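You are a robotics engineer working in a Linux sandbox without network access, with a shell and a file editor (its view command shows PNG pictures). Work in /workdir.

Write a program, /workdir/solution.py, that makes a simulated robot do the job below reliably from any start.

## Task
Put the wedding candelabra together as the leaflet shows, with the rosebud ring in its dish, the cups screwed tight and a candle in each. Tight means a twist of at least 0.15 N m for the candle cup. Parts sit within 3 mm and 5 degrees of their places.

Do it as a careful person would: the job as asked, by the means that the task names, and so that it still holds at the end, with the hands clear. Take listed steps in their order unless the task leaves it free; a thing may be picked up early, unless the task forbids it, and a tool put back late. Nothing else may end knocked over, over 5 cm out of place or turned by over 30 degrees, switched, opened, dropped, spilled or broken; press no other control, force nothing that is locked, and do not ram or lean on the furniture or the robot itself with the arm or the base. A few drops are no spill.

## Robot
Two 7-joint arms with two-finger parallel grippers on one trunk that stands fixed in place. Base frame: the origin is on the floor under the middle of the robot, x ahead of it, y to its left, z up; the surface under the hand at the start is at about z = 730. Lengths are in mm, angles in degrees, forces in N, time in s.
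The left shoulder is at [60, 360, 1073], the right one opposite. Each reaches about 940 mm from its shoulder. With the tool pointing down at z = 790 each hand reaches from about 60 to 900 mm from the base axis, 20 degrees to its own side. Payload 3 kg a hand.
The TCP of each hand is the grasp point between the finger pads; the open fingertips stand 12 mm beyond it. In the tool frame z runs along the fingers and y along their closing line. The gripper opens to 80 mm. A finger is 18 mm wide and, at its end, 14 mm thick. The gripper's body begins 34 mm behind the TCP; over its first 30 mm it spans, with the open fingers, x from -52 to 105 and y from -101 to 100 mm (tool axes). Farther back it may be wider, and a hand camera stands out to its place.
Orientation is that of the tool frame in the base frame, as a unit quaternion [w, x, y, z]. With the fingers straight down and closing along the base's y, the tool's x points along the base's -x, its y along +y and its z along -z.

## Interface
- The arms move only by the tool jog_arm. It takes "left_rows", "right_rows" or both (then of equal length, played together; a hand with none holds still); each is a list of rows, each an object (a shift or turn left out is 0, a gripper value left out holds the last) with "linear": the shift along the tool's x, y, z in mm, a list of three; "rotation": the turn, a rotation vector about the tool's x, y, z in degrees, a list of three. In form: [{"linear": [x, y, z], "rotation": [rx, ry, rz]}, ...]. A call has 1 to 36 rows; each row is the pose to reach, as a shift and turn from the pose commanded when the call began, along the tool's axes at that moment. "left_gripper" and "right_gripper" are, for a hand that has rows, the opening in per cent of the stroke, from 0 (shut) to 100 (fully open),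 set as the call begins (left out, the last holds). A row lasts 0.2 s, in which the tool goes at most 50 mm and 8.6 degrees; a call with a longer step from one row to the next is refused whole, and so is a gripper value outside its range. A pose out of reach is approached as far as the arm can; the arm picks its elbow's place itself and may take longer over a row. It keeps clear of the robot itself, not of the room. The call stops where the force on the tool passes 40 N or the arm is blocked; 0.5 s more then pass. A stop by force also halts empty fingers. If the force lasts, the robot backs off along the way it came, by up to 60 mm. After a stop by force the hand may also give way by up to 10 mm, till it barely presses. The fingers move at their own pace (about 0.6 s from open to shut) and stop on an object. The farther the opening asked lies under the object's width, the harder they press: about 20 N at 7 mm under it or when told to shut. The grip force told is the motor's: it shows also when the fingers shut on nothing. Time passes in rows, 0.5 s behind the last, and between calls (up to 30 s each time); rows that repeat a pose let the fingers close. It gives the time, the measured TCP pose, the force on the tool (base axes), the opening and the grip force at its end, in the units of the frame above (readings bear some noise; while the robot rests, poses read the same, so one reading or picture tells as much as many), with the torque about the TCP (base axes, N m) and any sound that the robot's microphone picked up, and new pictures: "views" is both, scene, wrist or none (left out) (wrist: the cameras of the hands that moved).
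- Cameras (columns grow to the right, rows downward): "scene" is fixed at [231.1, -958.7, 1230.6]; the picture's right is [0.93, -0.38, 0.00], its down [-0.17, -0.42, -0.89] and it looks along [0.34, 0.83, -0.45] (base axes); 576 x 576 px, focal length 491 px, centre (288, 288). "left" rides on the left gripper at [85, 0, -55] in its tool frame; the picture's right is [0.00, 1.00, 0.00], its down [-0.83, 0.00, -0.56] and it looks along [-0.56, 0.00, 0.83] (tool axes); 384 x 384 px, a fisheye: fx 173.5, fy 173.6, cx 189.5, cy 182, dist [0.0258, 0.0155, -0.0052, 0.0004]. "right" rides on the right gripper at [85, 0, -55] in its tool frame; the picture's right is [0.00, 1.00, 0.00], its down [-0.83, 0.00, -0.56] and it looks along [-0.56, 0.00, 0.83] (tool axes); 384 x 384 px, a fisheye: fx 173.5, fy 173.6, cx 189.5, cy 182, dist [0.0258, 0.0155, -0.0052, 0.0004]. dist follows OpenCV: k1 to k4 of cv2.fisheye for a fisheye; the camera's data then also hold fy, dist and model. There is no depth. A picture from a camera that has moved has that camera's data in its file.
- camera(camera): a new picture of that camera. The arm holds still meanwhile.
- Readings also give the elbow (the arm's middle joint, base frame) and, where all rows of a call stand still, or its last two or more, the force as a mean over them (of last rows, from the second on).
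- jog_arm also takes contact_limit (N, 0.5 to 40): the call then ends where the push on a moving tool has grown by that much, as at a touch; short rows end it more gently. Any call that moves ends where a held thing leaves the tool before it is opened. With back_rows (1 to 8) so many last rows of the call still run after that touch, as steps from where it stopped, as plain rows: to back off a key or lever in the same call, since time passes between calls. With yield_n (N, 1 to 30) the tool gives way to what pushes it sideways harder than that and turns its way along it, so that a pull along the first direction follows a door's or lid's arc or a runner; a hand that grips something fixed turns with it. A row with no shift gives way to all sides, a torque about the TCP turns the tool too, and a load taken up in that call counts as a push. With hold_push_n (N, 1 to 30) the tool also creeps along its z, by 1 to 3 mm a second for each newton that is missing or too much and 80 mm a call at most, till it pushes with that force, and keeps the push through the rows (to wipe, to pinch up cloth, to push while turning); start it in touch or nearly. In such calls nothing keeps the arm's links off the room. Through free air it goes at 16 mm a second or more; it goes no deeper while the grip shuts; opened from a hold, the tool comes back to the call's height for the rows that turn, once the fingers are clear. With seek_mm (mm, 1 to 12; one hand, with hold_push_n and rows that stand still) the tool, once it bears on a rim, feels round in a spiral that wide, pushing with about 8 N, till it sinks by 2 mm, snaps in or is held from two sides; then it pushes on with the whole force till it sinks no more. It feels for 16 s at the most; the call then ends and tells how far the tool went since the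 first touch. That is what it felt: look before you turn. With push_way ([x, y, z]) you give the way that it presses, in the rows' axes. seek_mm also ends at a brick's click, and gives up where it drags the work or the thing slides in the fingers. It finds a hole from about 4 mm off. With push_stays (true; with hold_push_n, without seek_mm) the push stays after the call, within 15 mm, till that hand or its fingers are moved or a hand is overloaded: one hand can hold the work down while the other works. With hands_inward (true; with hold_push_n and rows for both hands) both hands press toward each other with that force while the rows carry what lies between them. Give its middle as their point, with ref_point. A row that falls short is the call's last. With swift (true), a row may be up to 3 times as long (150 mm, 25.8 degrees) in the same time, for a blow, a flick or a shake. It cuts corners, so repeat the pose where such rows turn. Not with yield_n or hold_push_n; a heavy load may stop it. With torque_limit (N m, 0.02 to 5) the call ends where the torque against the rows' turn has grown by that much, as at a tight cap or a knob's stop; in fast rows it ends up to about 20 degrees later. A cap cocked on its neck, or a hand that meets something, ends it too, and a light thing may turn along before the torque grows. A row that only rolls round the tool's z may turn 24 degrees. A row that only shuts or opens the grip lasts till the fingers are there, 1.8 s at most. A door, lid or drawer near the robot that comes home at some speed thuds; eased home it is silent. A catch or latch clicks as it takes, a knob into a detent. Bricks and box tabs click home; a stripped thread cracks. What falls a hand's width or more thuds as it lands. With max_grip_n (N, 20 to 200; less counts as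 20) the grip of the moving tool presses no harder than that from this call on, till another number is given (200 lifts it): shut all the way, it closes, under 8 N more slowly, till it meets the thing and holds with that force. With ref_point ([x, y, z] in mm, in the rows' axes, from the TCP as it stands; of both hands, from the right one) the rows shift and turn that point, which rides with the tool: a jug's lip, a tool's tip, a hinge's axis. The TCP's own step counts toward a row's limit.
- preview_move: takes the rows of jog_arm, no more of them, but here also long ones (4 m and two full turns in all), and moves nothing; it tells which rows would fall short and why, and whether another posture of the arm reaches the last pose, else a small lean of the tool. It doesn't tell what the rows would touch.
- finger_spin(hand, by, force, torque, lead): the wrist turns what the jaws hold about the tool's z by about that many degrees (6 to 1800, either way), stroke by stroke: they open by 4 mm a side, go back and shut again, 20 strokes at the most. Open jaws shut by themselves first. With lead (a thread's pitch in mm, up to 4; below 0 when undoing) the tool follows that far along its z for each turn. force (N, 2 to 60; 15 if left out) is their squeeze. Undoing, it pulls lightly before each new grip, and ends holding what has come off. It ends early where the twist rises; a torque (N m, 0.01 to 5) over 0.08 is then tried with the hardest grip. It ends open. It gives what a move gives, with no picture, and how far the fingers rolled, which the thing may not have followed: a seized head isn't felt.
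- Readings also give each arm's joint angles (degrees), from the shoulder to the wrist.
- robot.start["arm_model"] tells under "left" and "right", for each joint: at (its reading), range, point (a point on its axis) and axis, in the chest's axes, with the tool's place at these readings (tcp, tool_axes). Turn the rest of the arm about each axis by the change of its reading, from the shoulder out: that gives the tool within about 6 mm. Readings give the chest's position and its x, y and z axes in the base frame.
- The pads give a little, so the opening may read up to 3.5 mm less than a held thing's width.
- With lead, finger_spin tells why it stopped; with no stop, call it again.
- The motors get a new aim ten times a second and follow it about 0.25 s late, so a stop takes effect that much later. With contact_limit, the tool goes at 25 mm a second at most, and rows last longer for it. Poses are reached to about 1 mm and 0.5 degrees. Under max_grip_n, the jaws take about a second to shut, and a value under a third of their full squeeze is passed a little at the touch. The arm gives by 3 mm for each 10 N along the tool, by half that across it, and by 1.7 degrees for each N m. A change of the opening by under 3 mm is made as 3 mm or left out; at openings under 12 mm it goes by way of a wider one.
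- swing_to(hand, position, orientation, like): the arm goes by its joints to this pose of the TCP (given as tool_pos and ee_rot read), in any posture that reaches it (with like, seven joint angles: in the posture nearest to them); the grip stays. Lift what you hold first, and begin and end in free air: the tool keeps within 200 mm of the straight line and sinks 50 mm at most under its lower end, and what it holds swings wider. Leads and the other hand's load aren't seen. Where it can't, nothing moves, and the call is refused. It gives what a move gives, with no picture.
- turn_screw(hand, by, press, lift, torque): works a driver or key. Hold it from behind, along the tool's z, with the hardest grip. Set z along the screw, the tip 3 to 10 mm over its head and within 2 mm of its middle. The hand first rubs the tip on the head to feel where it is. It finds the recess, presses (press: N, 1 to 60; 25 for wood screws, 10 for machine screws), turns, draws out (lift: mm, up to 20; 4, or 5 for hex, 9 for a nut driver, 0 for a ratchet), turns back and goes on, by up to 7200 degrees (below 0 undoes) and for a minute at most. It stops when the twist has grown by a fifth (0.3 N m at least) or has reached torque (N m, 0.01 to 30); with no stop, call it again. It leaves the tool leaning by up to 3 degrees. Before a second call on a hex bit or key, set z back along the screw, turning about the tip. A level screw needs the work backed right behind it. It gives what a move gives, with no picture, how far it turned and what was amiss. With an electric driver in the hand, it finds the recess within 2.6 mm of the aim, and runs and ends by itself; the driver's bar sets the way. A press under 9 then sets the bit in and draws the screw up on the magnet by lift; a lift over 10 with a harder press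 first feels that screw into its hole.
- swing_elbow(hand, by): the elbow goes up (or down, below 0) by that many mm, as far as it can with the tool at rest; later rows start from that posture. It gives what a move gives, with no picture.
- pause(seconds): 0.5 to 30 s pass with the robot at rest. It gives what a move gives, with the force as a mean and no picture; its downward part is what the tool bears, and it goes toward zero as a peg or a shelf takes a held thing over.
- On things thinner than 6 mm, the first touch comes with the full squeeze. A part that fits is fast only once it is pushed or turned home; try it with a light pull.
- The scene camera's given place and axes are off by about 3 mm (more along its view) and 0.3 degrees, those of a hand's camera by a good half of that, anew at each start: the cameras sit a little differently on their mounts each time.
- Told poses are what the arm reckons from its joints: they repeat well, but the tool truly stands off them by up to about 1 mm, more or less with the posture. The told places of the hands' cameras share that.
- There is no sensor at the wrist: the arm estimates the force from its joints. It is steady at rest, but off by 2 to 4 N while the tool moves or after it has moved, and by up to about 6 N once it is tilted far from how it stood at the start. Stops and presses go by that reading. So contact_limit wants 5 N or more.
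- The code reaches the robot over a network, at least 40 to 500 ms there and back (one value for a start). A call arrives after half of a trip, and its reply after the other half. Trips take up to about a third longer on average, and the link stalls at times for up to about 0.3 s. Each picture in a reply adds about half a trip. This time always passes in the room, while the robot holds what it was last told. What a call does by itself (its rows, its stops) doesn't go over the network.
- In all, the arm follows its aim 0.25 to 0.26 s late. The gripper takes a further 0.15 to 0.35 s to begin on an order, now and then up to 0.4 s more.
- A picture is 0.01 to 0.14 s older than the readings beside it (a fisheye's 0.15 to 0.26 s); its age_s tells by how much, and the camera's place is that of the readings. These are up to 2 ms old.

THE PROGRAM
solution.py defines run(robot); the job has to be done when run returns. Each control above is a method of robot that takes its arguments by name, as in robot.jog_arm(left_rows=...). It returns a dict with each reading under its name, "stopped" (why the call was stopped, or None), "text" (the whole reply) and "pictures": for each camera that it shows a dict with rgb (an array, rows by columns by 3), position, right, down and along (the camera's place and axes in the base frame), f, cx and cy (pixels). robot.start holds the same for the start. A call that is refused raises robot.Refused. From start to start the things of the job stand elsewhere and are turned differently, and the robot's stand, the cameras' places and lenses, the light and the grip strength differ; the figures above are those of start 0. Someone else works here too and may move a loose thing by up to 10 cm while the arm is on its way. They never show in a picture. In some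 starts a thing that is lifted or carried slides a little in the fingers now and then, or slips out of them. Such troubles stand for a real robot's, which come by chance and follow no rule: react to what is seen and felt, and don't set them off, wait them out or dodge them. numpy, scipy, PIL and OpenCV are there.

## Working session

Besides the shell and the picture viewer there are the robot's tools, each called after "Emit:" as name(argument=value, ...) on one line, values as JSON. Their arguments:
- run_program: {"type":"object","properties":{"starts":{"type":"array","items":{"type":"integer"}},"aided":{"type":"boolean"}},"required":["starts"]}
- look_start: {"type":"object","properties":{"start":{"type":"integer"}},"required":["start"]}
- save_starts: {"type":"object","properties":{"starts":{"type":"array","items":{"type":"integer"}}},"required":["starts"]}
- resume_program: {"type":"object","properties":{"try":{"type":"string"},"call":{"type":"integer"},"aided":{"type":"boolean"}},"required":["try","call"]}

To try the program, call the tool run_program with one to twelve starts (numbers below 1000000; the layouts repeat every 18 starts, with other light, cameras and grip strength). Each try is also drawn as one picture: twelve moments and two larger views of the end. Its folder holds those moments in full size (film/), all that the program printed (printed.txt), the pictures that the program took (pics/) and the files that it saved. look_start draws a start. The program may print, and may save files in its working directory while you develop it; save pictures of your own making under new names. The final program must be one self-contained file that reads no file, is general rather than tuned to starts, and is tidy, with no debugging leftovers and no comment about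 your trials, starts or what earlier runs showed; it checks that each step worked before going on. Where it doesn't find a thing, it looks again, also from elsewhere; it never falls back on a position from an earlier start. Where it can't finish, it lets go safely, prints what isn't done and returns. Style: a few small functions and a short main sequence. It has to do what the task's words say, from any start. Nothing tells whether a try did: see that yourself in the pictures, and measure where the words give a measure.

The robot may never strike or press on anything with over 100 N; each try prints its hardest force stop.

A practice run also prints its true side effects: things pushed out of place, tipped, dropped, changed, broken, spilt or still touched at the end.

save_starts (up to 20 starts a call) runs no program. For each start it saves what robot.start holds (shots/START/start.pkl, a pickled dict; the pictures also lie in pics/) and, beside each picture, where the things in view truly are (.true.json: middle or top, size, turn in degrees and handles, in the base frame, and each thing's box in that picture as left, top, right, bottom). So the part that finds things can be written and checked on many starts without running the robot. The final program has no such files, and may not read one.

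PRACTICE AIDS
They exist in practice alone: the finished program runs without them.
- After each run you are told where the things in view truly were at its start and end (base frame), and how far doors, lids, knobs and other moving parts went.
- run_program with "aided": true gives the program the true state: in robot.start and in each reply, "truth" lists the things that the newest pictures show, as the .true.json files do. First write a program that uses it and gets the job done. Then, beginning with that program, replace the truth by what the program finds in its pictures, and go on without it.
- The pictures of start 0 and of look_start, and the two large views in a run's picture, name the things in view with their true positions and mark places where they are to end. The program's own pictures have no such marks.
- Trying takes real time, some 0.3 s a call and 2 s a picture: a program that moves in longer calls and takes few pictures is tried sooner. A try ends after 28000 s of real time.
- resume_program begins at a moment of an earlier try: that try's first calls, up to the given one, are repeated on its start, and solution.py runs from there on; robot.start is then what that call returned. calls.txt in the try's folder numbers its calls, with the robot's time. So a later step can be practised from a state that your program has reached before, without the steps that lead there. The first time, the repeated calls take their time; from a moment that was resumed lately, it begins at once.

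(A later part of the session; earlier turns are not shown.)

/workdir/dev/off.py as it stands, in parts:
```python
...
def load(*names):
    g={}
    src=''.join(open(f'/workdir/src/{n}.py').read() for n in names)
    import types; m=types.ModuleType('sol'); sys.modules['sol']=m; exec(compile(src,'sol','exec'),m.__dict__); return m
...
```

Emit:
run_program(starts=[100,101,102,103,104,105,106,107,108,109,110,111])

```text
start 100: the program ran to its end; ended at 1223 s after 621 calls; force stops 0; side effects: none; picture: runs/029_start100/film.png
truly, at the start (base frame, mm): candelabra foot middle [730.0, -21.0, 789.0], turned -178.0 degrees; flower dish middle [726.0, 142.0, 738.0], turned -53.0 degrees; rosebud ring middle [830.0, 318.0, 742.0], turned 175.0 degrees; column sleeve middle [670.0, 307.0, 757.0], turned -18.0 degrees; candelabra arm bar middle [756.0, -425.0, 745.0], turned -177.0 degrees; drip pan middle [518.0, 37.0, 736.0], turned -7.0 degrees; taper candle middle [780.0, -161.0, 793.0], turned -70.0 degrees; drip pan middle [662.0, -200.0, 736.0], turned 35.0 degrees; taper candle middle [802.0, -222.0, 793.0], turned -70.0 degrees; drip pan middle [489.0, -92.0, 736.0], turned -12.0 degrees; taper candle middle [824.0, -284.0, 793.0], turned -70.0 degrees; candle cup middle [590.0, 103.0, 744.0], turned -107.0 degrees; candle cup middle [664.0, -303.0, 744.0], turned 25.0 degrees; candle cup middle [853.0, -16.0, 744.0], turned -14.0 degrees; candle rack middle [802.0, -222.0, 747.0], turned -70.0 degrees; yellow potted plant middle [660.0, 424.0, 766.0], turned -90.0 degrees
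truly, at the end (base frame, mm): candelabra foot middle [484.0, 271.0, 789.0], turned -152.0 degrees; flower dish middle [484.0, 270.0, 770.0], turned 36.0 degrees; rosebud ring middle [483.0, 272.0, 777.0], turned -72.0 degrees; column sleeve middle [484.0, 271.0, 792.0], turned -20.0 degrees; candelabra arm bar middle [484.0, 271.0, 834.0], turned -62.0 degrees; drip pan middle [521.0, 202.0, 847.0], turned 18.0 degrees; taper candle middle [484.0, 271.0, 913.0], turned -32.0 degrees; drip pan middle [484.0, 270.0, 847.0], turned 105.0 degrees; taper candle middle [520.0, 202.0, 913.0], turned -47.0 degrees; drip pan middle [447.0, 339.0, 847.0], turned 30.0 degrees; taper candle middle [447.0, 339.0, 913.0], turned -17.0 degrees; candle cup middle [521.0, 202.0, 861.0], turned -113.0 degrees; candle cup middle [484.0, 271.0, 861.0], turned 167.0 degrees; candle cup middle [447.0, 339.0, 861.0], turned -103.0 degrees; tealight holder middle [520.0, -650.0, 741.0], turned -90.0 degrees
Setback: the bar isn't where it was.
The candelabra is put together.

start 101: the program ran to its end; ended at 1311 s after 543 calls; force stops 0; side effects: none; picture: runs/029_start101/film.png
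truly, at the start (base frame, mm): candelabra foot middle [527.0, -103.0, 789.0], turned 179.0 degrees; flower dish middle [584.0, 126.0, 738.0], turned 109.0 degrees; rosebud ring middle [714.0, 125.0, 742.0], turned 1.0 degrees; column sleeve middle [660.0, 316.0, 757.0], turned 77.0 degrees; candelabra arm bar middle [706.0, -499.0, 745.0], turned -10.0 degrees; drip pan middle [466.0, 85.0, 736.0], turned -174.0 degrees; taper candle middle [692.0, -215.0, 793.0], turned -82.0 degrees; drip pan middle [746.0, -102.0, 736.0], turned -98.0 degrees; taper candle middle [701.0, -280.0, 793.0], turned -82.0 degrees; drip pan middle [373.0, -314.0, 736.0], turned 19.0 degrees; taper candle middle [711.0, -344.0, 793.0], turned -82.0 degrees; candle cup middle [652.0, -63.0, 744.0], turned 17.0 degrees; candle cup middle [570.0, -268.0, 744.0], turned 123.0 degrees; candle cup middle [680.0, 3.0, 744.0], turned 74.0 degrees; candle rack middle [701.0, -280.0, 747.0], turned -82.0 degrees
truly, at the end (base frame, mm): candelabra foot middle [408.0, -105.0, 789.0], turned 166.0 degrees; flower dish middle [407.0, -104.0, 770.0], turned -171.0 degrees; rosebud ring middle [408.0, -106.0, 777.0], turned 17.0 degrees; column sleeve middle [407.0, -105.0, 792.0], turned 77.0 degrees; candelabra arm bar middle [408.0, -104.0, 834.0], turned 75.0 degrees; drip pan middle [407.0, -105.0, 847.0], turned 170.0 degrees; taper candle middle [387.0, -180.0, 913.0], turned -29.0 degrees; drip pan middle [427.0, -29.0, 847.0], turned -15.0 degrees; taper candle middle [407.0, -105.0, 913.0], turned -45.0 degrees; drip pan middle [387.0, -180.0, 847.0], turned 36.0 degrees; taper candle middle [428.0, -29.0, 913.0], turned -15.0 degrees; candle cup middle [408.0, -105.0, 861.0], turned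 -41.0 degrees; candle cup middle [428.0, -29.0, 861.0], turned 87.0 degrees; candle cup middle [387.0, -180.0, 861.0], turned -33.0 degrees; tealight holder middle [420.0, -700.0, 741.0], turned -90.0 degrees; purple potted plant middle [560.0, 530.0, 766.0], turned -90.0 degrees
The candelabra is put together.

start 102: the program ran to its end; ended at 1279 s after 554 calls; force stops 0; side effects: none; picture: runs/029_start102/film.png
truly, at the start (base frame, mm): candelabra foot middle [661.0, -25.0, 789.0], turned 88.0 degrees; flower dish middle [490.0, 218.0, 738.0], turned -89.0 degrees; rosebud ring middle [630.0, 273.0, 742.0], turned -30.0 degrees; column sleeve middle [565.0, 92.0, 757.0], turned -54.0 degrees; candelabra arm bar middle [723.0, -392.0, 745.0], turned 5.0 degrees; drip pan middle [641.0, 138.0, 736.0], turned -21.0 degrees; taper candle middle [802.0, -130.0, 793.0], turned -91.0 degrees; drip pan middle [530.0, -19.0, 736.0], turned -180.0 degrees; taper candle middle [802.0, -195.0, 793.0], turned -91.0 degrees; drip pan middle [476.0, -277.0, 736.0], turned 46.0 degrees; taper candle middle [801.0, -260.0, 793.0], turned -91.0 degrees; candle cup middle [567.0, -173.0, 744.0], turned -107.0 degrees; candle cup middle [692.0, -123.0, 744.0], turned 177.0 degrees; candle cup middle [722.0, -242.0, 744.0], turned 7.0 degrees; candle rack middle [802.0, -195.0, 747.0], turned -91.0 degrees; table number middle [741.0, -632.0, 788.0], turned -90.0 degrees
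truly, at the end (base frame, mm): candelabra foot middle [411.0, 89.0, 789.0], turned 106.0 degrees; flower dish middle [411.0, 89.0, 770.0], turned 180.0 degrees; rosebud ring middle [411.0, 89.0, 777.0], turned 22.0 degrees; column sleeve middle [411.0, 89.0, 792.0], turned -29.0 degrees; candelabra arm bar middle [411.0, 89.0, 834.0], turned 105.0 degrees; drip pan middle [432.0, 14.0, 847.0], turned -20.0 degrees; taper candle middle [391.0, 164.0, 913.0], turned -30.0 degrees; drip pan middle [411.0, 89.0, 847.0], turned -180.0 degrees; taper candle middle [432.0, 13.0, 913.0], turned -45.0 degrees; drip pan middle [391.0, 163.0, 847.0], turned 77.0 degrees; taper candle middle [411.0, 89.0, 913.0], turned -44.0 degrees; candle cup middle [411.0, 89.0, 861.0], turned -11.0 degrees; candle cup middle [391.0, 164.0, 861.0], turned 177.0 degrees; candle cup middle [432.0, 13.0, 861.0], turned -57.0 degrees; tealight holder middle [470.0, -650.0, 741.0], turned -90.0 degrees; purple potted plant middle [610.0, 580.0, 766.0], turned -90.0 degrees
The candelabra is put together.

start 103: the program ran to its end; ended at 1360 s after 697 calls; force stops 0; side effects: none; picture: runs/029_start103/film.png
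truly, at the start (base frame, mm): candelabra foot middle [560.0, -3.0, 789.0], turned 54.0 degrees; flower dish middle [640.0, 173.0, 738.0], turned 102.0 degrees; rosebud ring middle [786.0, 230.0, 742.0], turned -151.0 degrees; column sleeve middle [600.0, 294.0, 757.0], turned 41.0 degrees; candelabra arm bar middle [714.0, -384.0, 745.0], turned -178.0 degrees; drip pan middle [767.0, 114.0, 736.0], turned 137.0 degrees; taper candle middle [815.0, -122.0, 793.0], turned -87.0 degrees; drip pan middle [409.0, -147.0, 736.0], turned -63.0 degrees; taper candle middle [818.0, -187.0, 793.0], turned -87.0 degrees; drip pan middle [700.0, -121.0, 736.0], turned -130.0 degrees; taper candle middle [821.0, -252.0, 793.0], turned -87.0 degrees; candle cup middle [725.0, 15.0, 744.0], turned -97.0 degrees; candle cup middle [402.0, -16.0, 744.0], turned -125.0 degrees; candle cup middle [597.0, -300.0, 744.0], turned -167.0 degrees; canopy pole middle [705.0, 440.0, 813.0], turned -90.0 degrees; yellow potted plant middle [610.0, 424.0, 766.0], turned -90.0 degrees
truly, at the end (base frame, mm): candelabra foot middle [457.0, 166.0, 789.0], turned 105.0 degrees; flower dish middle [457.0, 166.0, 770.0], turned 47.0 degrees; rosebud ring middle [458.0, 167.0, 777.0], turned -61.0 degrees; column sleeve middle [457.0, 166.0, 792.0], turned 17.0 degrees; candelabra arm bar middle [457.0, 166.0, 834.0], turned -164.0 degrees; drip pan middle [532.0, 186.0, 847.0], turned -164.0 degrees; taper candle middle [532.0, 187.0, 913.0], turned 92.0 degrees; drip pan middle [382.0, 144.0, 847.0], turned -92.0 degrees; taper candle middle [382.0, 144.0, 913.0], turned -90.0 degrees; drip pan middle [457.0, 165.0, 847.0], turned -115.0 degrees; taper candle middle [457.0, 166.0, 913.0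], turned -59.0 degrees; candle cup middle [382.0, 145.0, 861.0], turned -117.0 degrees; candle cup middle [532.0, 186.0, 861.0], turned -88.0 degrees; candle cup middle [457.0, 166.0, 861.0], turned -88.0 degrees; tealight holder middle [470.0, -650.0, 741.0], turned -90.0 degrees; purple potted plant middle [610.0, 580.0, 766.0], turned -90.0 degrees
Setback: the foot didn't come up: stopped in row 6 (right hand): the held thing left the tool; the commanded pose is now the measured one.
Setback: the left hand got no proper hold of the dish.
The candelabra is put together.

start 104: the program ran to its end; ended at 1245 s after 624 calls; force stops 0; side effects: none; picture: runs/029_start104/film.png
truly, at the start (base frame, mm): candelabra foot middle [826.0, 78.0, 789.0], turned -171.0 degrees; flower dish middle [665.0, 98.0, 738.0], turned 16.0 degrees; rosebud ring middle [731.0, 334.0, 742.0], turned -11.0 degrees; column sleeve middle [601.0, 377.0, 757.0], turned -147.0 degrees; candelabra arm bar middle [580.0, -218.0, 745.0], turned 0.0 degrees; drip pan middle [622.0, 252.0, 736.0], turned -112.0 degrees; taper candle middle [766.0, -83.0, 793.0], turned -83.0 degrees; drip pan middle [493.0, -69.0, 736.0], turned 98.0 degrees; taper candle middle [773.0, -147.0, 793.0], turned -83.0 degrees; drip pan middle [592.0, -283.0, 736.0], turned -148.0 degrees; taper candle middle [781.0, -212.0, 793.0], turned -83.0 degrees; candle cup middle [669.0, -281.0, 744.0], turned -83.0 degrees; candle cup middle [560.0, 133.0, 744.0], turned -43.0 degrees; candle cup middle [528.0, 67.0, 744.0], turned -146.0 degrees; yellow potted plant middle [660.0, 474.0, 766.0], turned -90.0 degrees; canopy pole middle [755.0, 490.0, 813.0], turned -90.0 degrees
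truly, at the end (base frame, mm): candelabra foot middle [617.0, -135.0, 789.0], turned -151.0 degrees; flower dish middle [617.0, -135.0, 770.0], turned -179.0 degrees; rosebud ring middle [616.0, -134.0, 777.0], turned -57.0 degrees; column sleeve middle [617.0, -135.0, 792.0], turned -153.0 degrees; candelabra arm bar middle [617.0, -135.0, 834.0], turned -152.0 degrees; drip pan middle [549.0, -172.0, 847.0], turned 165.0 degrees; taper candle middle [686.0, -98.0, 913.0], turned -76.0 degrees; drip pan middle [617.0, -135.0, 847.0], turned 28.0 degrees; taper candle middle [549.0, -172.0, 913.0], turned -122.0 degrees; drip pan middle [686.0, -98.0, 847.0], turned 27.0 degrees; taper candle middle [617.0, -135.0, 913.0], turned -77.0 degrees; candle cup middle [686.0, -98.0, 861.0], turned -71.0 degrees; candle cup middle [617.0, -135.0, 861.0], turned -81.0 degrees; candle cup middle [548.0, -172.0, 861.0], turned -170.0 degrees; tealight holder middle [520.0, -600.0, 741.0], turned -90.0 degrees; walnut block middle [635.0, -642.0, 745.0], turned -90.0 degrees
The candelabra is put together.

start 105: the program ran to its end; ended at 1290 s after 568 calls; force stops 0; side effects: none; picture: runs/029_start105/film.png
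truly, at the start (base frame, mm): candelabra foot middle [670.0, 3.0, 789.0], turned -1.0 degrees; flower dish middle [522.0, 236.0, 738.0], turned -138.0 degrees; rosebud ring middle [682.0, 220.0, 742.0], turned 49.0 degrees; column sleeve middle [789.0, 333.0, 757.0], turned -74.0 degrees; candelabra arm bar middle [720.0, -423.0, 745.0], turned 83.0 degrees; drip pan middle [812.0, 100.0, 736.0], turned -57.0 degrees; taper candle middle [764.0, -118.0, 793.0], turned -121.0 degrees; drip pan middle [591.0, -341.0, 736.0], turned -67.0 degrees; taper candle middle [731.0, -174.0, 793.0], turned -121.0 degrees; drip pan middle [882.0, -340.0, 736.0], turned 135.0 degrees; taper candle middle [698.0, -229.0, 793.0], turned -121.0 degrees; candle cup middle [500.0, -173.0, 744.0], turned 132.0 degrees; candle cup middle [445.0, 0.0, 744.0], turned -91.0 degrees; candle cup middle [805.0, -349.0, 744.0], turned 35.0 degrees; canopy pole middle [705.0, 440.0, 813.0], turned -90.0 degrees; yellow potted plant middle [610.0, 424.0, 766.0], turned -90.0 degrees
truly, at the end (base frame, mm): candelabra foot middle [621.0, 45.0, 789.0], turned 14.0 degrees; flower dish middle [621.0, 45.0, 770.0], turned 9.0 degrees; rosebud ring middle [621.0, 46.0, 777.0], turned 20.0 degrees; column sleeve middle [621.0, 46.0, 792.0], turned -131.0 degrees; candelabra arm bar middle [621.0, 46.0, 834.0], turned 104.0 degrees; drip pan middle [603.0, 121.0, 847.0], turned -115.0 degrees; taper candle middle [603.0, 121.0, 913.0], turned -106.0 degrees; drip pan middle [622.0, 46.0, 847.0], turned -10.0 degrees; taper candle middle [640.0, -30.0, 913.0], turned -120.0 degrees; drip pan middle [640.0, -29.0, 847.0], turned 89.0 degrees; taper candle middle [622.0, 45.0, 913.0], turned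 -91.0 degrees; candle cup middle [621.0, 45.0, 861.0], turned -60.0 degrees; candle cup middle [640.0, -30.0, 861.0], turned -96.0 degrees; candle cup middle [602.0, 121.0, 861.0], turned 134.0 degrees; tealight holder middle [470.0, -650.0, 741.0], turned -90.0 degrees; pink potted plant middle [610.0, 502.0, 766.0], turned -90.0 degrees
The candelabra is put together.

start 106: the program ran to its end; ended at 1226 s after 654 calls; force stops 0; side effects: none; picture: runs/029_start106/film.png
truly, at the start (base frame, mm): candelabra foot middle [691.0, -4.0, 789.0], turned -92.0 degrees; flower dish middle [540.0, 58.0, 738.0], turned -109.0 degrees; rosebud ring middle [824.0, 137.0, 742.0], turned -71.0 degrees; column sleeve middle [756.0, 237.0, 757.0], turned -69.0 degrees; candelabra arm bar middle [772.0, -331.0, 745.0], turned 84.0 degrees; drip pan middle [692.0, -169.0, 736.0], turned -78.0 degrees; taper candle middle [847.0, -192.0, 793.0], turned -85.0 degrees; drip pan middle [685.0, -248.0, 736.0], turned -22.0 degrees; taper candle middle [853.0, -257.0, 793.0], turned -85.0 degrees; drip pan middle [531.0, -77.0, 736.0], turned 19.0 degrees; taper candle middle [858.0, -321.0, 793.0], turned -85.0 degrees; candle cup middle [812.0, -108.0, 744.0], turned -68.0 degrees; candle cup middle [617.0, -342.0, 744.0], turned -36.0 degrees; candle cup middle [601.0, -271.0, 744.0], turned 30.0 degrees; yellow potted plant middle [660.0, 324.0, 766.0], turned -90.0 degrees; canopy pole middle [755.0, 340.0, 813.0], turned -90.0 degrees
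truly, at the end (base frame, mm): candelabra foot middle [384.0, 133.0, 789.0], turned -75.0 degrees; flower dish middle [384.0, 133.0, 770.0], turned 61.0 degrees; rosebud ring middle [384.0, 132.0, 777.0], turned -84.0 degrees; column sleeve middle [384.0, 133.0, 792.0], turned 103.0 degrees; candelabra arm bar middle [384.0, 133.0, 834.0], turned -165.0 degrees; drip pan middle [309.0, 112.0, 847.0], turned 13.0 degrees; taper candle middle [847.0, -192.0, 793.0], turned -85.0 degrees; drip pan middle [383.0, 133.0, 847.0], turned -57.0 degrees; taper candle middle [853.0, -257.0, 793.0], turned -85.0 degrees; drip pan middle [459.0, 153.0, 847.0], turned -12.0 degrees; taper candle middle [858.0, -321.0, 793.0], turned -85.0 degrees; candle cup middle [384.0, 133.0, 861.0], turned 71.0 degrees; candle cup middle [384.0, 133.0, 884.0], turned -169.0 degrees; candle cup middle [309.0, 112.0, 861.0], turned -86.0 degrees; tealight holder middle [520.0, -750.0, 741.0], turned -90.0 degrees
Setback: the right hand has no clear way.
Setback: the cup didn't go onto its seat.
Setback: no cup is to be seen.
Setback: no cup is to be seen.
Setback: no cup is to be seen.
Setback: no cup is to be seen.
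Setback: no cup is to be seen.
Setback: no cup is to be seen.
Setback: no cup is to be seen.
Not done: set on the cup, screw the cup tight, set on the candle, set on the candle, set on the candle.

start 107: the program ran to its end; ended at 1221 s after 638 calls; force stops 0; side effects: none; picture: runs/029_start107/film.png
truly, at the start (base frame, mm): candelabra foot middle [665.0, 85.0, 789.0], turned -93.0 degrees; flower dish middle [437.0, 200.0, 738.0], turned -38.0 degrees; rosebud ring middle [421.0, 364.0, 742.0], turned -158.0 degrees; column sleeve middle [640.0, 288.0, 757.0], turned -164.0 degrees; candelabra arm bar middle [863.0, -239.0, 745.0], turned -66.0 degrees; drip pan middle [590.0, -160.0, 736.0], turned -95.0 degrees; taper candle middle [710.0, -41.0, 793.0], turned -87.0 degrees; drip pan middle [458.0, 42.0, 736.0], turned 27.0 degrees; taper candle middle [713.0, -106.0, 793.0], turned -87.0 degrees; drip pan middle [504.0, -66.0, 736.0], turned 64.0 degrees; taper candle middle [716.0, -171.0, 793.0], turned -87.0 degrees; candle cup middle [588.0, -94.0, 744.0], turned -66.0 degrees; candle cup middle [708.0, -341.0, 744.0], turned 121.0 degrees; candle cup middle [574.0, -226.0, 744.0], turned 168.0 degrees; yellow potted plant middle [560.0, 474.0, 766.0], turned -90.0 degrees; canopy pole middle [655.0, 490.0, 813.0], turned -90.0 degrees
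truly, at the end (base frame, mm): candelabra foot middle [612.0, 158.0, 789.0], turned -159.0 degrees; flower dish middle [612.0, 158.0, 770.0], turned -124.0 degrees; rosebud ring middle [612.0, 158.0, 777.0], turned 99.0 degrees; column sleeve middle [612.0, 158.0, 792.0], turned 179.0 degrees; candelabra arm bar middle [613.0, 158.0, 834.0], turned 21.0 degrees; drip pan middle [685.0, 185.0, 847.0], turned 13.0 degrees; taper candle middle [685.0, 186.0, 913.0], turned -175.0 degrees; drip pan middle [540.0, 131.0, 847.0], turned -11.0 degrees; taper candle middle [540.0, 131.0, 913.0], turned -85.0 degrees; drip pan middle [613.0, 159.0, 847.0], turned 131.0 degrees; taper candle middle [612.0, 158.0, 913.0], turned -69.0 degrees; candle cup middle [612.0, 158.0, 861.0], turned -101.0 degrees; candle cup middle [686.0, 186.0, 861.0], turned 71.0 degrees; candle cup middle [540.0, 131.0, 861.0], turned -104.0 degrees; tealight holder middle [420.0, -600.0, 741.0], turned -90.0 degrees; walnut block middle [535.0, -642.0, 745.0], turned -90.0 degrees
Setback: the left hand didn't get there: stopped in row 4 (left hand): the held thing left the tool; the commanded pose is now the measured one.
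The candelabra is put together.

start 108: the program ran to its end; ended at 1268 s after 635 calls; force stops 0; side effects: none; picture: runs/029_start108/film.png
truly, at the start (base frame, mm): candelabra foot middle [436.0, -96.0, 789.0], turned -65.0 degrees; flower dish middle [634.0, 91.0, 738.0], turned -15.0 degrees; rosebud ring middle [740.0, -102.0, 742.0], turned 15.0 degrees; column sleeve middle [793.0, 179.0, 757.0], turned 163.0 degrees; candelabra arm bar middle [632.0, -409.0, 745.0], turned -4.0 degrees; drip pan middle [598.0, -222.0, 736.0], turned 60.0 degrees; taper candle middle [704.0, -204.0, 793.0], turned -94.0 degrees; drip pan middle [930.0, -388.0, 736.0], turned 155.0 degrees; taper candle middle [699.0, -269.0, 793.0], turned -94.0 degrees; drip pan middle [561.0, -512.0, 736.0], turned 44.0 degrees; taper candle middle [695.0, -334.0, 793.0], turned -94.0 degrees; candle cup middle [436.0, -304.0, 744.0], turned 159.0 degrees; candle cup middle [657.0, -488.0, 744.0], turned 37.0 degrees; candle cup middle [577.0, -32.0, 744.0], turned -108.0 degrees; candle rack middle [699.0, -269.0, 747.0], turned -94.0 degrees; leaflet middle [911.0, -103.0, 863.0], turned -89.0 degrees
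truly, at the end (base frame, mm): candelabra foot middle [409.0, -107.0, 789.0], turned -105.0 degrees; flower dish middle [409.0, -107.0, 770.0], turned 151.0 degrees; rosebud ring middle [406.0, -109.0, 777.0], turned -92.0 degrees; column sleeve middle [409.0, -107.0, 792.0], turned 123.0 degrees; candelabra arm bar middle [409.0, -107.0, 834.0], turned -14.0 degrees; drip pan middle [409.0, -107.0, 847.0], turned -162.0 degrees; taper candle middle [333.0, -88.0, 913.0], turned -29.0 degrees; drip pan middle [333.0, -88.0, 847.0], turned 48.0 degrees; taper candle middle [484.0, -126.0, 913.0], turned -111.0 degrees; drip pan middle [484.0, -127.0, 847.0], turned -1.0 degrees; taper candle middle [409.0, -108.0, 913.0], turned -31.0 degrees; candle cup middle [333.0, -88.0, 861.0], turned 108.0 degrees; candle cup middle [409.0, -107.0, 861.0], turned 48.0 degrees; candle cup middle [485.0, -126.0, 861.0], turned 43.0 degrees; tealight holder middle [420.0, -750.0, 741.0], turned -90.0 degrees; purple potted plant middle [560.0, 480.0, 766.0], turned -90.0 degrees
The candelabra is put together.

start 109: the program ran to its end; ended at 1343 s after 637 calls; force stops 0; side effects: none; picture: runs/029_start109/film.png
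truly, at the start (base frame, mm): candelabra foot middle [526.0, 37.0, 789.0], turned -145.0 degrees; flower dish middle [658.0, 230.0, 738.0], turned -4.0 degrees; rosebud ring middle [725.0, 85.0, 742.0], turned -158.0 degrees; column sleeve middle [783.0, 228.0, 757.0], turned 46.0 degrees; candelabra arm bar middle [570.0, -445.0, 745.0], turned -7.0 degrees; drip pan middle [578.0, -115.0, 736.0], turned 157.0 degrees; taper candle middle [762.0, -127.0, 793.0], turned -83.0 degrees; drip pan middle [410.0, -203.0, 736.0], turned 81.0 degrees; taper candle middle [770.0, -191.0, 793.0], turned -83.0 degrees; drip pan middle [410.0, -339.0, 736.0], turned -101.0 degrees; taper candle middle [779.0, -256.0, 793.0], turned -83.0 degrees; candle cup middle [600.0, -216.0, 744.0], turned -31.0 degrees; candle cup middle [887.0, -353.0, 744.0], turned 84.0 degrees; candle cup middle [625.0, -357.0, 744.0], turned -122.0 degrees; canopy pole middle [655.0, 390.0, 813.0], turned -90.0 degrees; canopy pole middle [715.0, 390.0, 813.0], turned -90.0 degrees
truly, at the end (base frame, mm): candelabra foot middle [409.0, -16.0, 789.0], turned 167.0 degrees; flower dish middle [409.0, -16.0, 770.0], turned 55.0 degrees; rosebud ring middle [409.0, -16.0, 777.0], turned -95.0 degrees; column sleeve middle [409.0, -16.0, 792.0], turned -11.0 degrees; candelabra arm bar middle [409.0, -16.0, 834.0], turned 77.0 degrees; drip pan middle [392.0, -92.0, 847.0], turned 124.0 degrees; taper candle middle [426.0, 60.0, 913.0], turned -13.0 degrees; drip pan middle [409.0, -16.0, 847.0], turned 97.0 degrees; taper candle middle [391.0, -93.0, 913.0], turned -28.0 degrees; drip pan middle [427.0, 59.0, 847.0], turned 6.0 degrees; taper candle middle [409.0, -16.0, 913.0], turned -43.0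 degrees; candle cup middle [391.0, -92.0, 861.0], turned -31.0 degrees; candle cup middle [427.0, 60.0, 861.0], turned 8.0 degrees; candle cup middle [409.0, -16.0, 861.0], turned -50.0 degrees; tealight holder middle [420.0, -700.0, 741.0], turned -90.0 degrees; purple potted plant middle [560.0, 530.0, 766.0], turned -90.0 degrees
Setback: the foot didn't come up: stopped in row 6 (left hand): the held thing left the tool; the commanded pose is now the measured one.
The candelabra is put together.

start 110: the program ran to its end; ended at 1380 s after 679 calls; force stops 0; side effects: none; picture: runs/029_start110/film.png
truly, at the start (base frame, mm): candelabra foot middle [473.0, 75.0, 789.0], turned 180.0 degrees; flower dish middle [643.0, 143.0, 738.0], turned 71.0 degrees; rosebud ring middle [402.0, -60.0, 742.0], turned -166.0 degrees; column sleeve middle [758.0, -14.0, 757.0], turned -21.0 degrees; candelabra arm bar middle [535.0, -460.0, 745.0], turned 126.0 degrees; drip pan middle [561.0, -216.0, 736.0], turned -74.0 degrees; taper candle middle [693.0, -156.0, 793.0], turned -100.0 degrees; drip pan middle [696.0, -531.0, 736.0], turned -96.0 degrees; taper candle middle [682.0, -220.0, 793.0], turned -100.0 degrees; drip pan middle [837.0, -418.0, 736.0], turned 43.0 degrees; taper candle middle [671.0, -284.0, 793.0], turned -100.0 degrees; candle cup middle [610.0, -25.0, 744.0], turned 91.0 degrees; candle cup middle [468.0, -181.0, 744.0], turned -57.0 degrees; candle cup middle [671.0, -418.0, 744.0], turned -56.0 degrees; yellow potted plant middle [560.0, 274.0, 766.0], turned -90.0 degrees; canopy pole middle [655.0, 290.0, 813.0], turned -90.0 degrees
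truly, at the end (base frame, mm): candelabra foot middle [415.0, 85.0, 789.0], turned -170.0 degrees; flower dish middle [415.0, 84.0, 770.0], turned 146.0 degrees; rosebud ring middle [415.0, 85.0, 777.0], turned -113.0 degrees; column sleeve middle [415.0, 85.0, 792.0], turned 73.0 degrees; candelabra arm bar middle [415.0, 85.0, 834.0], turned -80.0 degrees; drip pan middle [429.0, 8.0, 847.0], turned 15.0 degrees; taper candle middle [401.0, 161.0, 913.0], turned -50.0 degrees; drip pan middle [415.0, 84.0, 847.0], turned -19.0 degrees; taper candle middle [415.0, 84.0, 913.0], turned -49.0 degrees; drip pan middle [401.0, 161.0, 847.0], turned 86.0 degrees; taper candle middle [429.0, 8.0, 913.0], turned -50.0 degrees; candle cup middle [401.0, 161.0, 861.0], turned 24.0 degrees; candle cup middle [415.0, 85.0, 861.0], turned -16.0 degrees; candle cup middle [429.0, 8.0, 861.0], turned -56.0 degrees; tealight holder middle [420.0, -800.0, 741.0], turned -90.0 degrees; cart chassis middle [615.0, 626.0, 777.0], turned -90.0 degrees
Setback: the right hand didn't get there: stopped in row 9 (right hand): the held thing left the tool; the commanded pose is now the measured one.
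The candelabra is put together.

start 111: the program ran to its end; ended at 1092 s after 538 calls; force stops 0; side effects: none; picture: runs/029_start111/film.png
truly, at the start (base frame, mm): candelabra foot middle [706.0, 124.0, 789.0], turned 145.0 degrees; flower dish middle [520.0, 353.0, 738.0], turned -174.0 degrees; rosebud ring middle [732.0, 318.0, 742.0], turned 118.0 degrees; column sleeve middle [473.0, 211.0, 757.0], turned 149.0 degrees; candelabra arm bar middle [598.0, -370.0, 745.0], turned -58.0 degrees; drip pan middle [640.0, -57.0, 736.0], turned -121.0 degrees; taper candle middle [764.0, -99.0, 793.0], turned -94.0 degrees; drip pan middle [385.0, -72.0, 736.0], turned 9.0 degrees; taper candle middle [760.0, -164.0, 793.0], turned -94.0 degrees; drip pan middle [852.0, -232.0, 736.0], turned 136.0 degrees; taper candle middle [756.0, -228.0, 793.0], turned -94.0 degrees; candle cup middle [528.0, 11.0, 744.0], turned 178.0 degrees; candle cup middle [487.0, 122.0, 744.0], turned 75.0 degrees; candle cup middle [632.0, -197.0, 744.0], turned 77.0 degrees; canopy pole middle [655.0, 490.0, 813.0], turned -90.0 degrees; canopy pole middle [715.0, 490.0, 813.0], turned -90.0 degrees
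truly, at the end (base frame, mm): candelabra foot middle [469.0, -242.0, 789.0], turned 90.0 degrees; flower dish middle [470.0, -242.0, 770.0], turned -85.0 degrees; rosebud ring middle [470.0, -241.0, 777.0], turned 91.0 degrees; column sleeve middle [469.0, -241.0, 792.0], turned 138.0 degrees; candelabra arm bar middle [470.0, -242.0, 834.0], turned -89.0 degrees; drip pan middle [471.0, -320.0, 847.0], turned -158.0 degrees; taper candle middle [469.0, -164.0, 913.0], turned -59.0 degrees; drip pan middle [470.0, -242.0, 847.0], turned 19.0 degrees; taper candle middle [471.0, -320.0, 913.0], turned -74.0 degrees; drip pan middle [469.0, -164.0, 847.0], turned 21.0 degrees; taper candle middle [469.0, -242.0, 913.0], turned -74.0 degrees; candle cup middle [469.0, -242.0, 861.0], turned -26.0 degrees; candle cup middle [470.0, -320.0, 861.0], turned -55.0 degrees; candle cup middle [469.0, -164.0, 861.0], turned 89.0 degrees; tealight holder middle [420.0, -600.0, 741.0], turned -90.0 degrees; pink potted plant middle [560.0, 552.0, 766.0], turned -90.0 degrees
The candelabra is put together.
```

```bash
cd /workdir && ls runs/029_start106 runs/029_start106/film | head -40; head -5 runs/029_start106/calls.txt | cut -c1-400; grep -c . runs/029_start106/calls.txt; ls runs/029_start106/pics | wc -l; ls runs/029_start106/pics | tail -5
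```

```text
runs/029_start106:
calls.txt
film
film.png
pics
printed.txt
solution.py

runs/029_start106/film:
00_0s.png
01_38s.png
02_71s.png
03_106s.png
04_181s.png
05_261s.png
06_411s.png
07_565s.png
08_742s.png
09_906s.png
10_1084s.png
11_1226s.png
1 0.1 s preview_move
2 3.0 s jog_arm
3 3.2 s preview_move
4 6.5 s jog_arm
5 6.7 s preview_move
654
226
703_right.png
706_right.json
706_right.png
709_right.json
709_right.png
```

View /workdir/runs/029_start106/film.png

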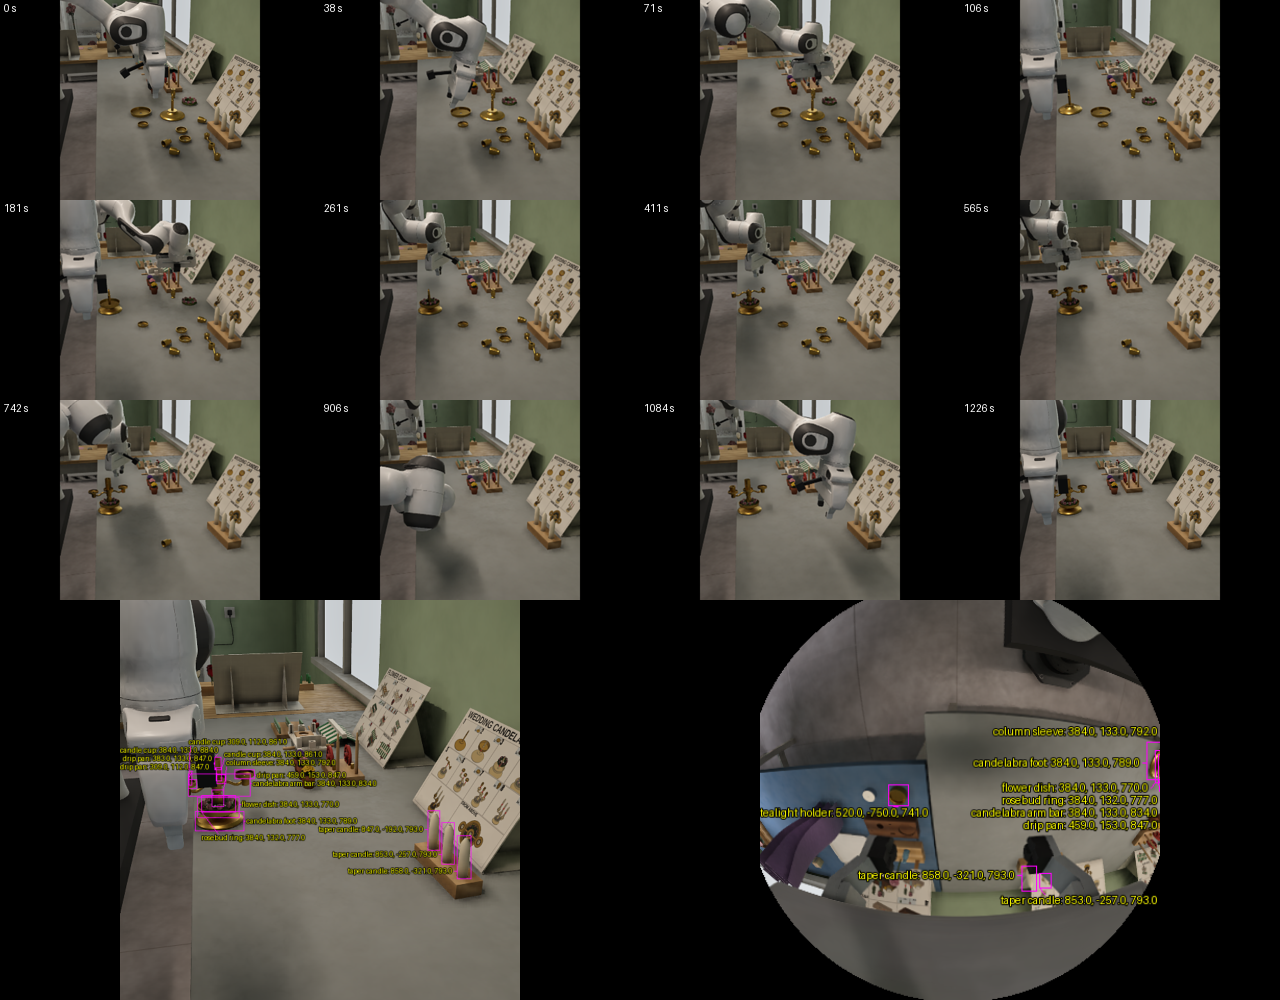

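```bash
cd /workdir && awk '$2>560 && $2<920' runs/029_start106/calls.txt | grep -v "preview" | awk '{printf "%s:%s:%s ", $1,$2,substr($4,1,4)}'; echo; ls runs/029_start106/pics/*.png | xargs -n1 basename | tr '\n' ' '; cat runs/029_start106/pics/709_right.json | tr -d ' \n' | cut -c1-600
```

```text
328:562.5:jog_ 329:562.7:came 334:564.8:jog_ 335:566.5:jog_ 336:569.7:jog_ 337:571.0:jog_ 338:572.2:jog_ 339:576.4:jog_ 340:577.6:jog_ 341:578.9:jog_ 342:581.3:jog_ 343:583.0:jog_ 344:584.6:jog_ 355:589.5:jog_ 356:594.9:jog_ 357:596.2:jog_ 358:597.6:jog_ 359:597.8:came 361:599.7:jog_ 362:600.9:jog_ 363:601.1:came 364:602.5:jog_ 365:605.3:jog_ 366:606.8:jog_ 367:608.7:jog_ 369:610.2:jog_ 370:613.7:jog_ 371:613.9:came 373:617.5:jog_ 374:618.9:jog_ 375:620.2:jog_ 376:621.5:jog_ 377:622.7:jog_ 378:624.0:jog_ 379:626.1:jog_ 380:632.4:jog_ 381:633.6:jog_ 383:635.3:jog_ 384:638.5:jog_ 385:639.8:jog_ 386:640.0:came 388:643.6:jog_ 389:645.1:jog_ 390:646.3:jog_ 391:647.7:jog_ 392:649.0:jog_ 393:650.2:jog_ 394:652.3:jog_ 395:659.0:jog_ 396:660.3:jog_ 397:661.5:jog_ 399:663.2:jog_ 400:667.1:jog_ 401:668.9:jog_ 402:670.2:jog_ 403:675.7:jog_ 404:678.2:jog_ 405:680.1:jog_ 406:681.7:jog_ 408:683.8:jog_ 409:687.2:jog_ 410:692.5:swin 412:695.9:jog_ 413:696.1:came 415:697.8:jog_ 416:699.1:jog_ 417:699.2:came 418:700.6:jog_ 419:703.4:jog_ 420:705.1:jog_ 421:707.0:jog_ 423:708.4:jog_ 424:713.9:jog_ 425:716.8:jog_ 426:716.9:came 428:720.3:jog_ 429:721.8:jog_ 430:723.0:jog_ 431:724.6:jog_ 432:725.9:jog_ 433:727.1:jog_ 434:729.1:jog_ 435:735.1:jog_ 436:736.6:jog_ 437:738.2:jog_ 439:741.9:jog_ 440:742.0:came 442:747.7:jog_ 443:753.5:swin 445:759.0:jog_ 446:759.1:came 448:761.1:jog_ 449:762.4:jog_ 450:765.1:jog_ 451:795.8:fing 452:798.1:jog_ 453:828.8:fing 454:831.1:jog_ 455:859.3:fing 456:860.6:jog_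 457:862.3:jog_ 459:863.9:jog_ 460:869.4:jog_ 461:873.2:jog_ 462:875.0:jog_ 463:875.2:came 464:876.5:jog_ 465:879.4:jog_ 466:881.3:jog_ 467:883.1:jog_ 469:885.0:jog_ 470:889.2:jog_ 471:889.3:came 473:892.7:jog_ 474:894.2:jog_ 475:895.4:jog_ 476:899.5:jog_ 477:900.8:jog_ 478:902.1:jog_ 479:904.3:jog_ 480:905.9:jog_ 481:907.6:jog_ 483:909.3:jog_ 484:912.7:jog_ 485:914.0:jog_ 486:914.1:came 488:919.3:jog_ 
000_left.png 000_right.png 000_scene.png 008_left.png 012_left.png 015_left.png 019_left.png 023_left.png 026_left.png 032_right.png 035_right.png 039_right.png 042_right.png 046_right.png 050_right.png 054_right.png 057_right.png 061_right.png 065_right.png 070_right.png 095_left.png 099_left.png 109_left.png 123_left.png 128_left.png 131_left.png 140_left.png 156_left.png 159_left.png 164_right.png 176_right.png 181_left.png 184_left.png 193_left.png 209_left.png 216_left.png 240_right.png 244_right.png 253_right.png 268_right.png 273_right.png 277_right.png 286_right.png 300_right.png 305_right.png 308_right.png 316_right.png 328_right.png 331_right.png 334_right.png 343_right.png 357_right.png 360_right.png 364_right.png 372_right.png 404_right.png 408_right.png 416_right.png 432_right.png 460_right.png 464_right.png 474_right.png 489_right.png 495_right.png 514_right.png 522_right.png 538_right.png 544_right.png 562_left.png 565_left.png 568_left.png 571_left.png 574_left.png 577_left.png 583_right.png 586_right.png 589_right.png 592_right.png 595_right.png 599_right.png 602_right.png 605_right.png 608_right.png 613_left.png 616_left.png 619_left.png 622_left.png 625_left.png 628_left.png 633_right.png 636_right.png 639_right.png 642_right.png 645_right.png 649_right.png 652_right.png 655_right.png 658_right.png 663_left.png 666_left.png 669_left.png 672_left.png 675_left.png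 678_left.png 684_right.png 687_right.png 690_right.png 693_right.png 697_right.png 700_right.png 703_right.png 706_right.png 709_right.png {"position":[790.9,-102.0,1050.8],"right":[-0.3449,-0.9386,-0.006],"down":[-0.91,0.3328,0.2472],"along":[-0.23,0.0907,-0.969],"f":173.5,"cx":189.5,"cy":182.0,"fy":173.6,"dist":[0.0258,0.0155,-0.0052,0.0004],"model":"fisheye","age_s":0.158}
```

```bash
cd /workdir && cat > dev/sheet.py <<'E'
import sys,glob,cv2,numpy as np,os,json
d=sys.argv[1]; a,b=int(sys.argv[2]),int(sys.argv[3]); k=float(sys.argv[4]) if len(sys.argv)>4 else 1.2
ims=[]
for f in sorted(glob.glob(d+'/pics/*.png'),key=lambda f:int(os.path.basename(f).split('_')[0])):
    n=int(os.path.basename(f).split('_')[0])
    if a<=n<=b and 'scene' not in f:
        im=cv2.resize(cv2.imread(f)[:300],None,fx=k,fy=k); j=json.load(open(f[:-3]+'json'))
        cv2.putText(im,os.path.basename(f)[:-4]+' '+str([round(x) for x in j['position']]),(5,16),0,.5,(0,0,255),2); ims.append(im)
c=int(1850/ims[0].shape[1])
while len(ims)%c: ims.append(ims[0]*0)
cv2.imwrite('/workdir/tmp/a.png',np.vstack([np.hstack(ims[i:i+c]) for i in range(0,len(ims),c)]))
E
python3 dev/sheet.py runs/029_start106 357 545
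```

```text
(no output)
```

View /workdir/tmp/a.png

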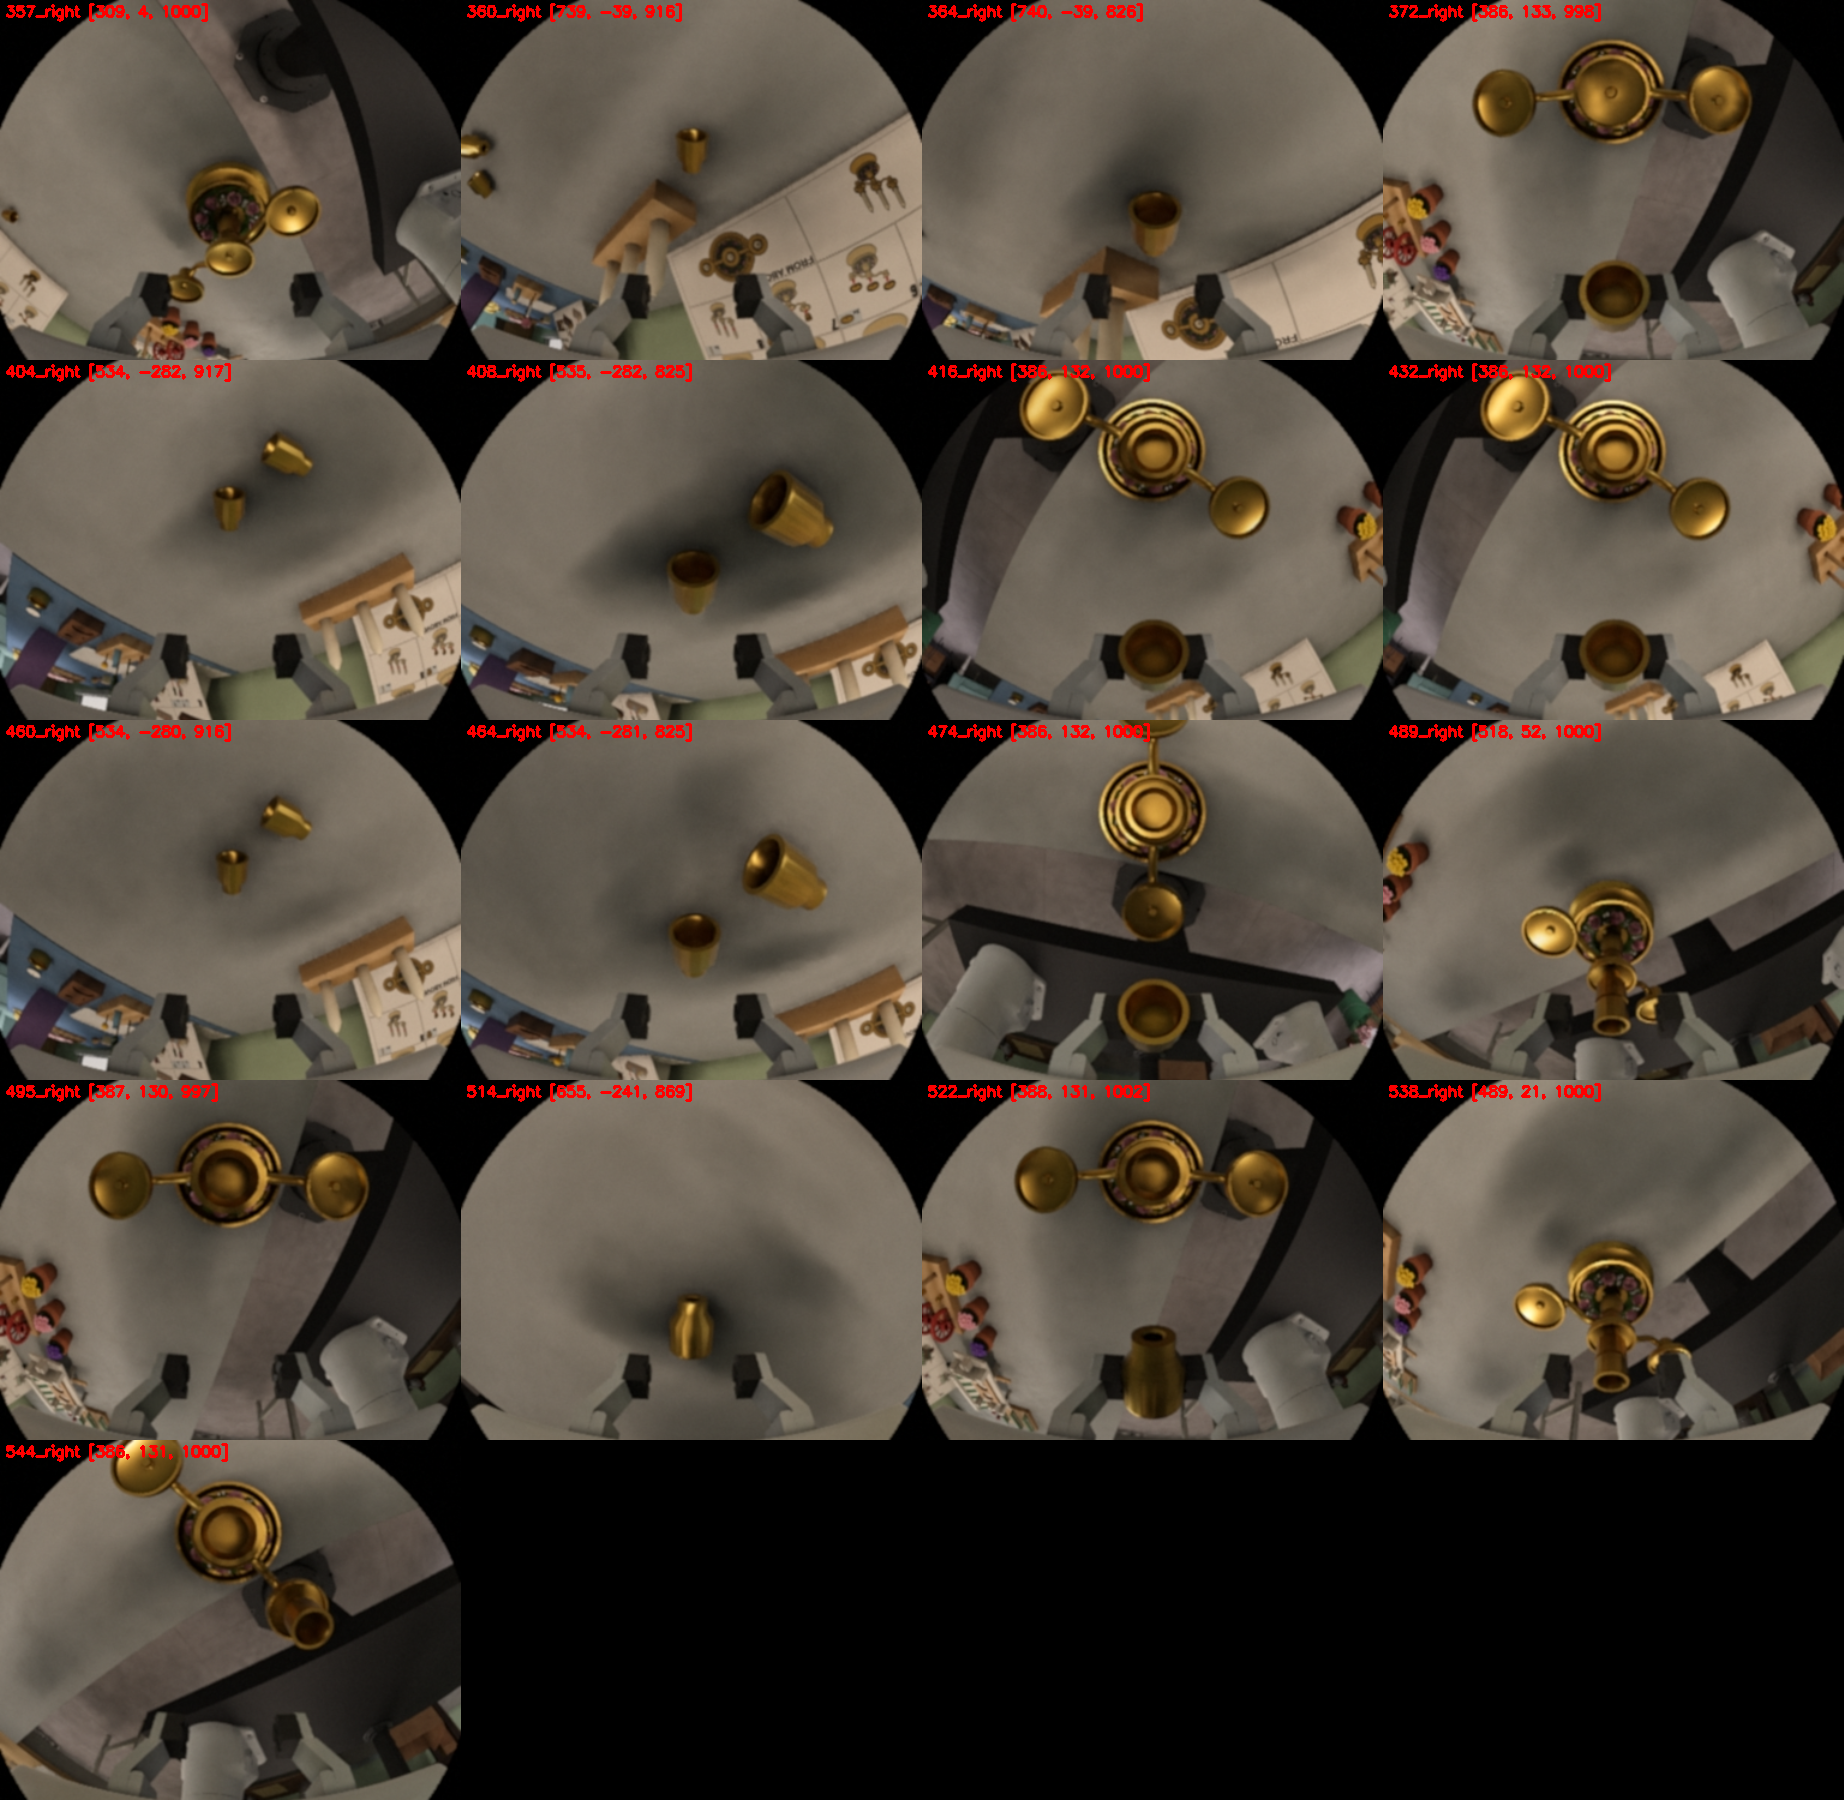

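```bash
cd /workdir && python3 dev/sheet.py runs/029_start106 61 260
```

```text
(no output)
```

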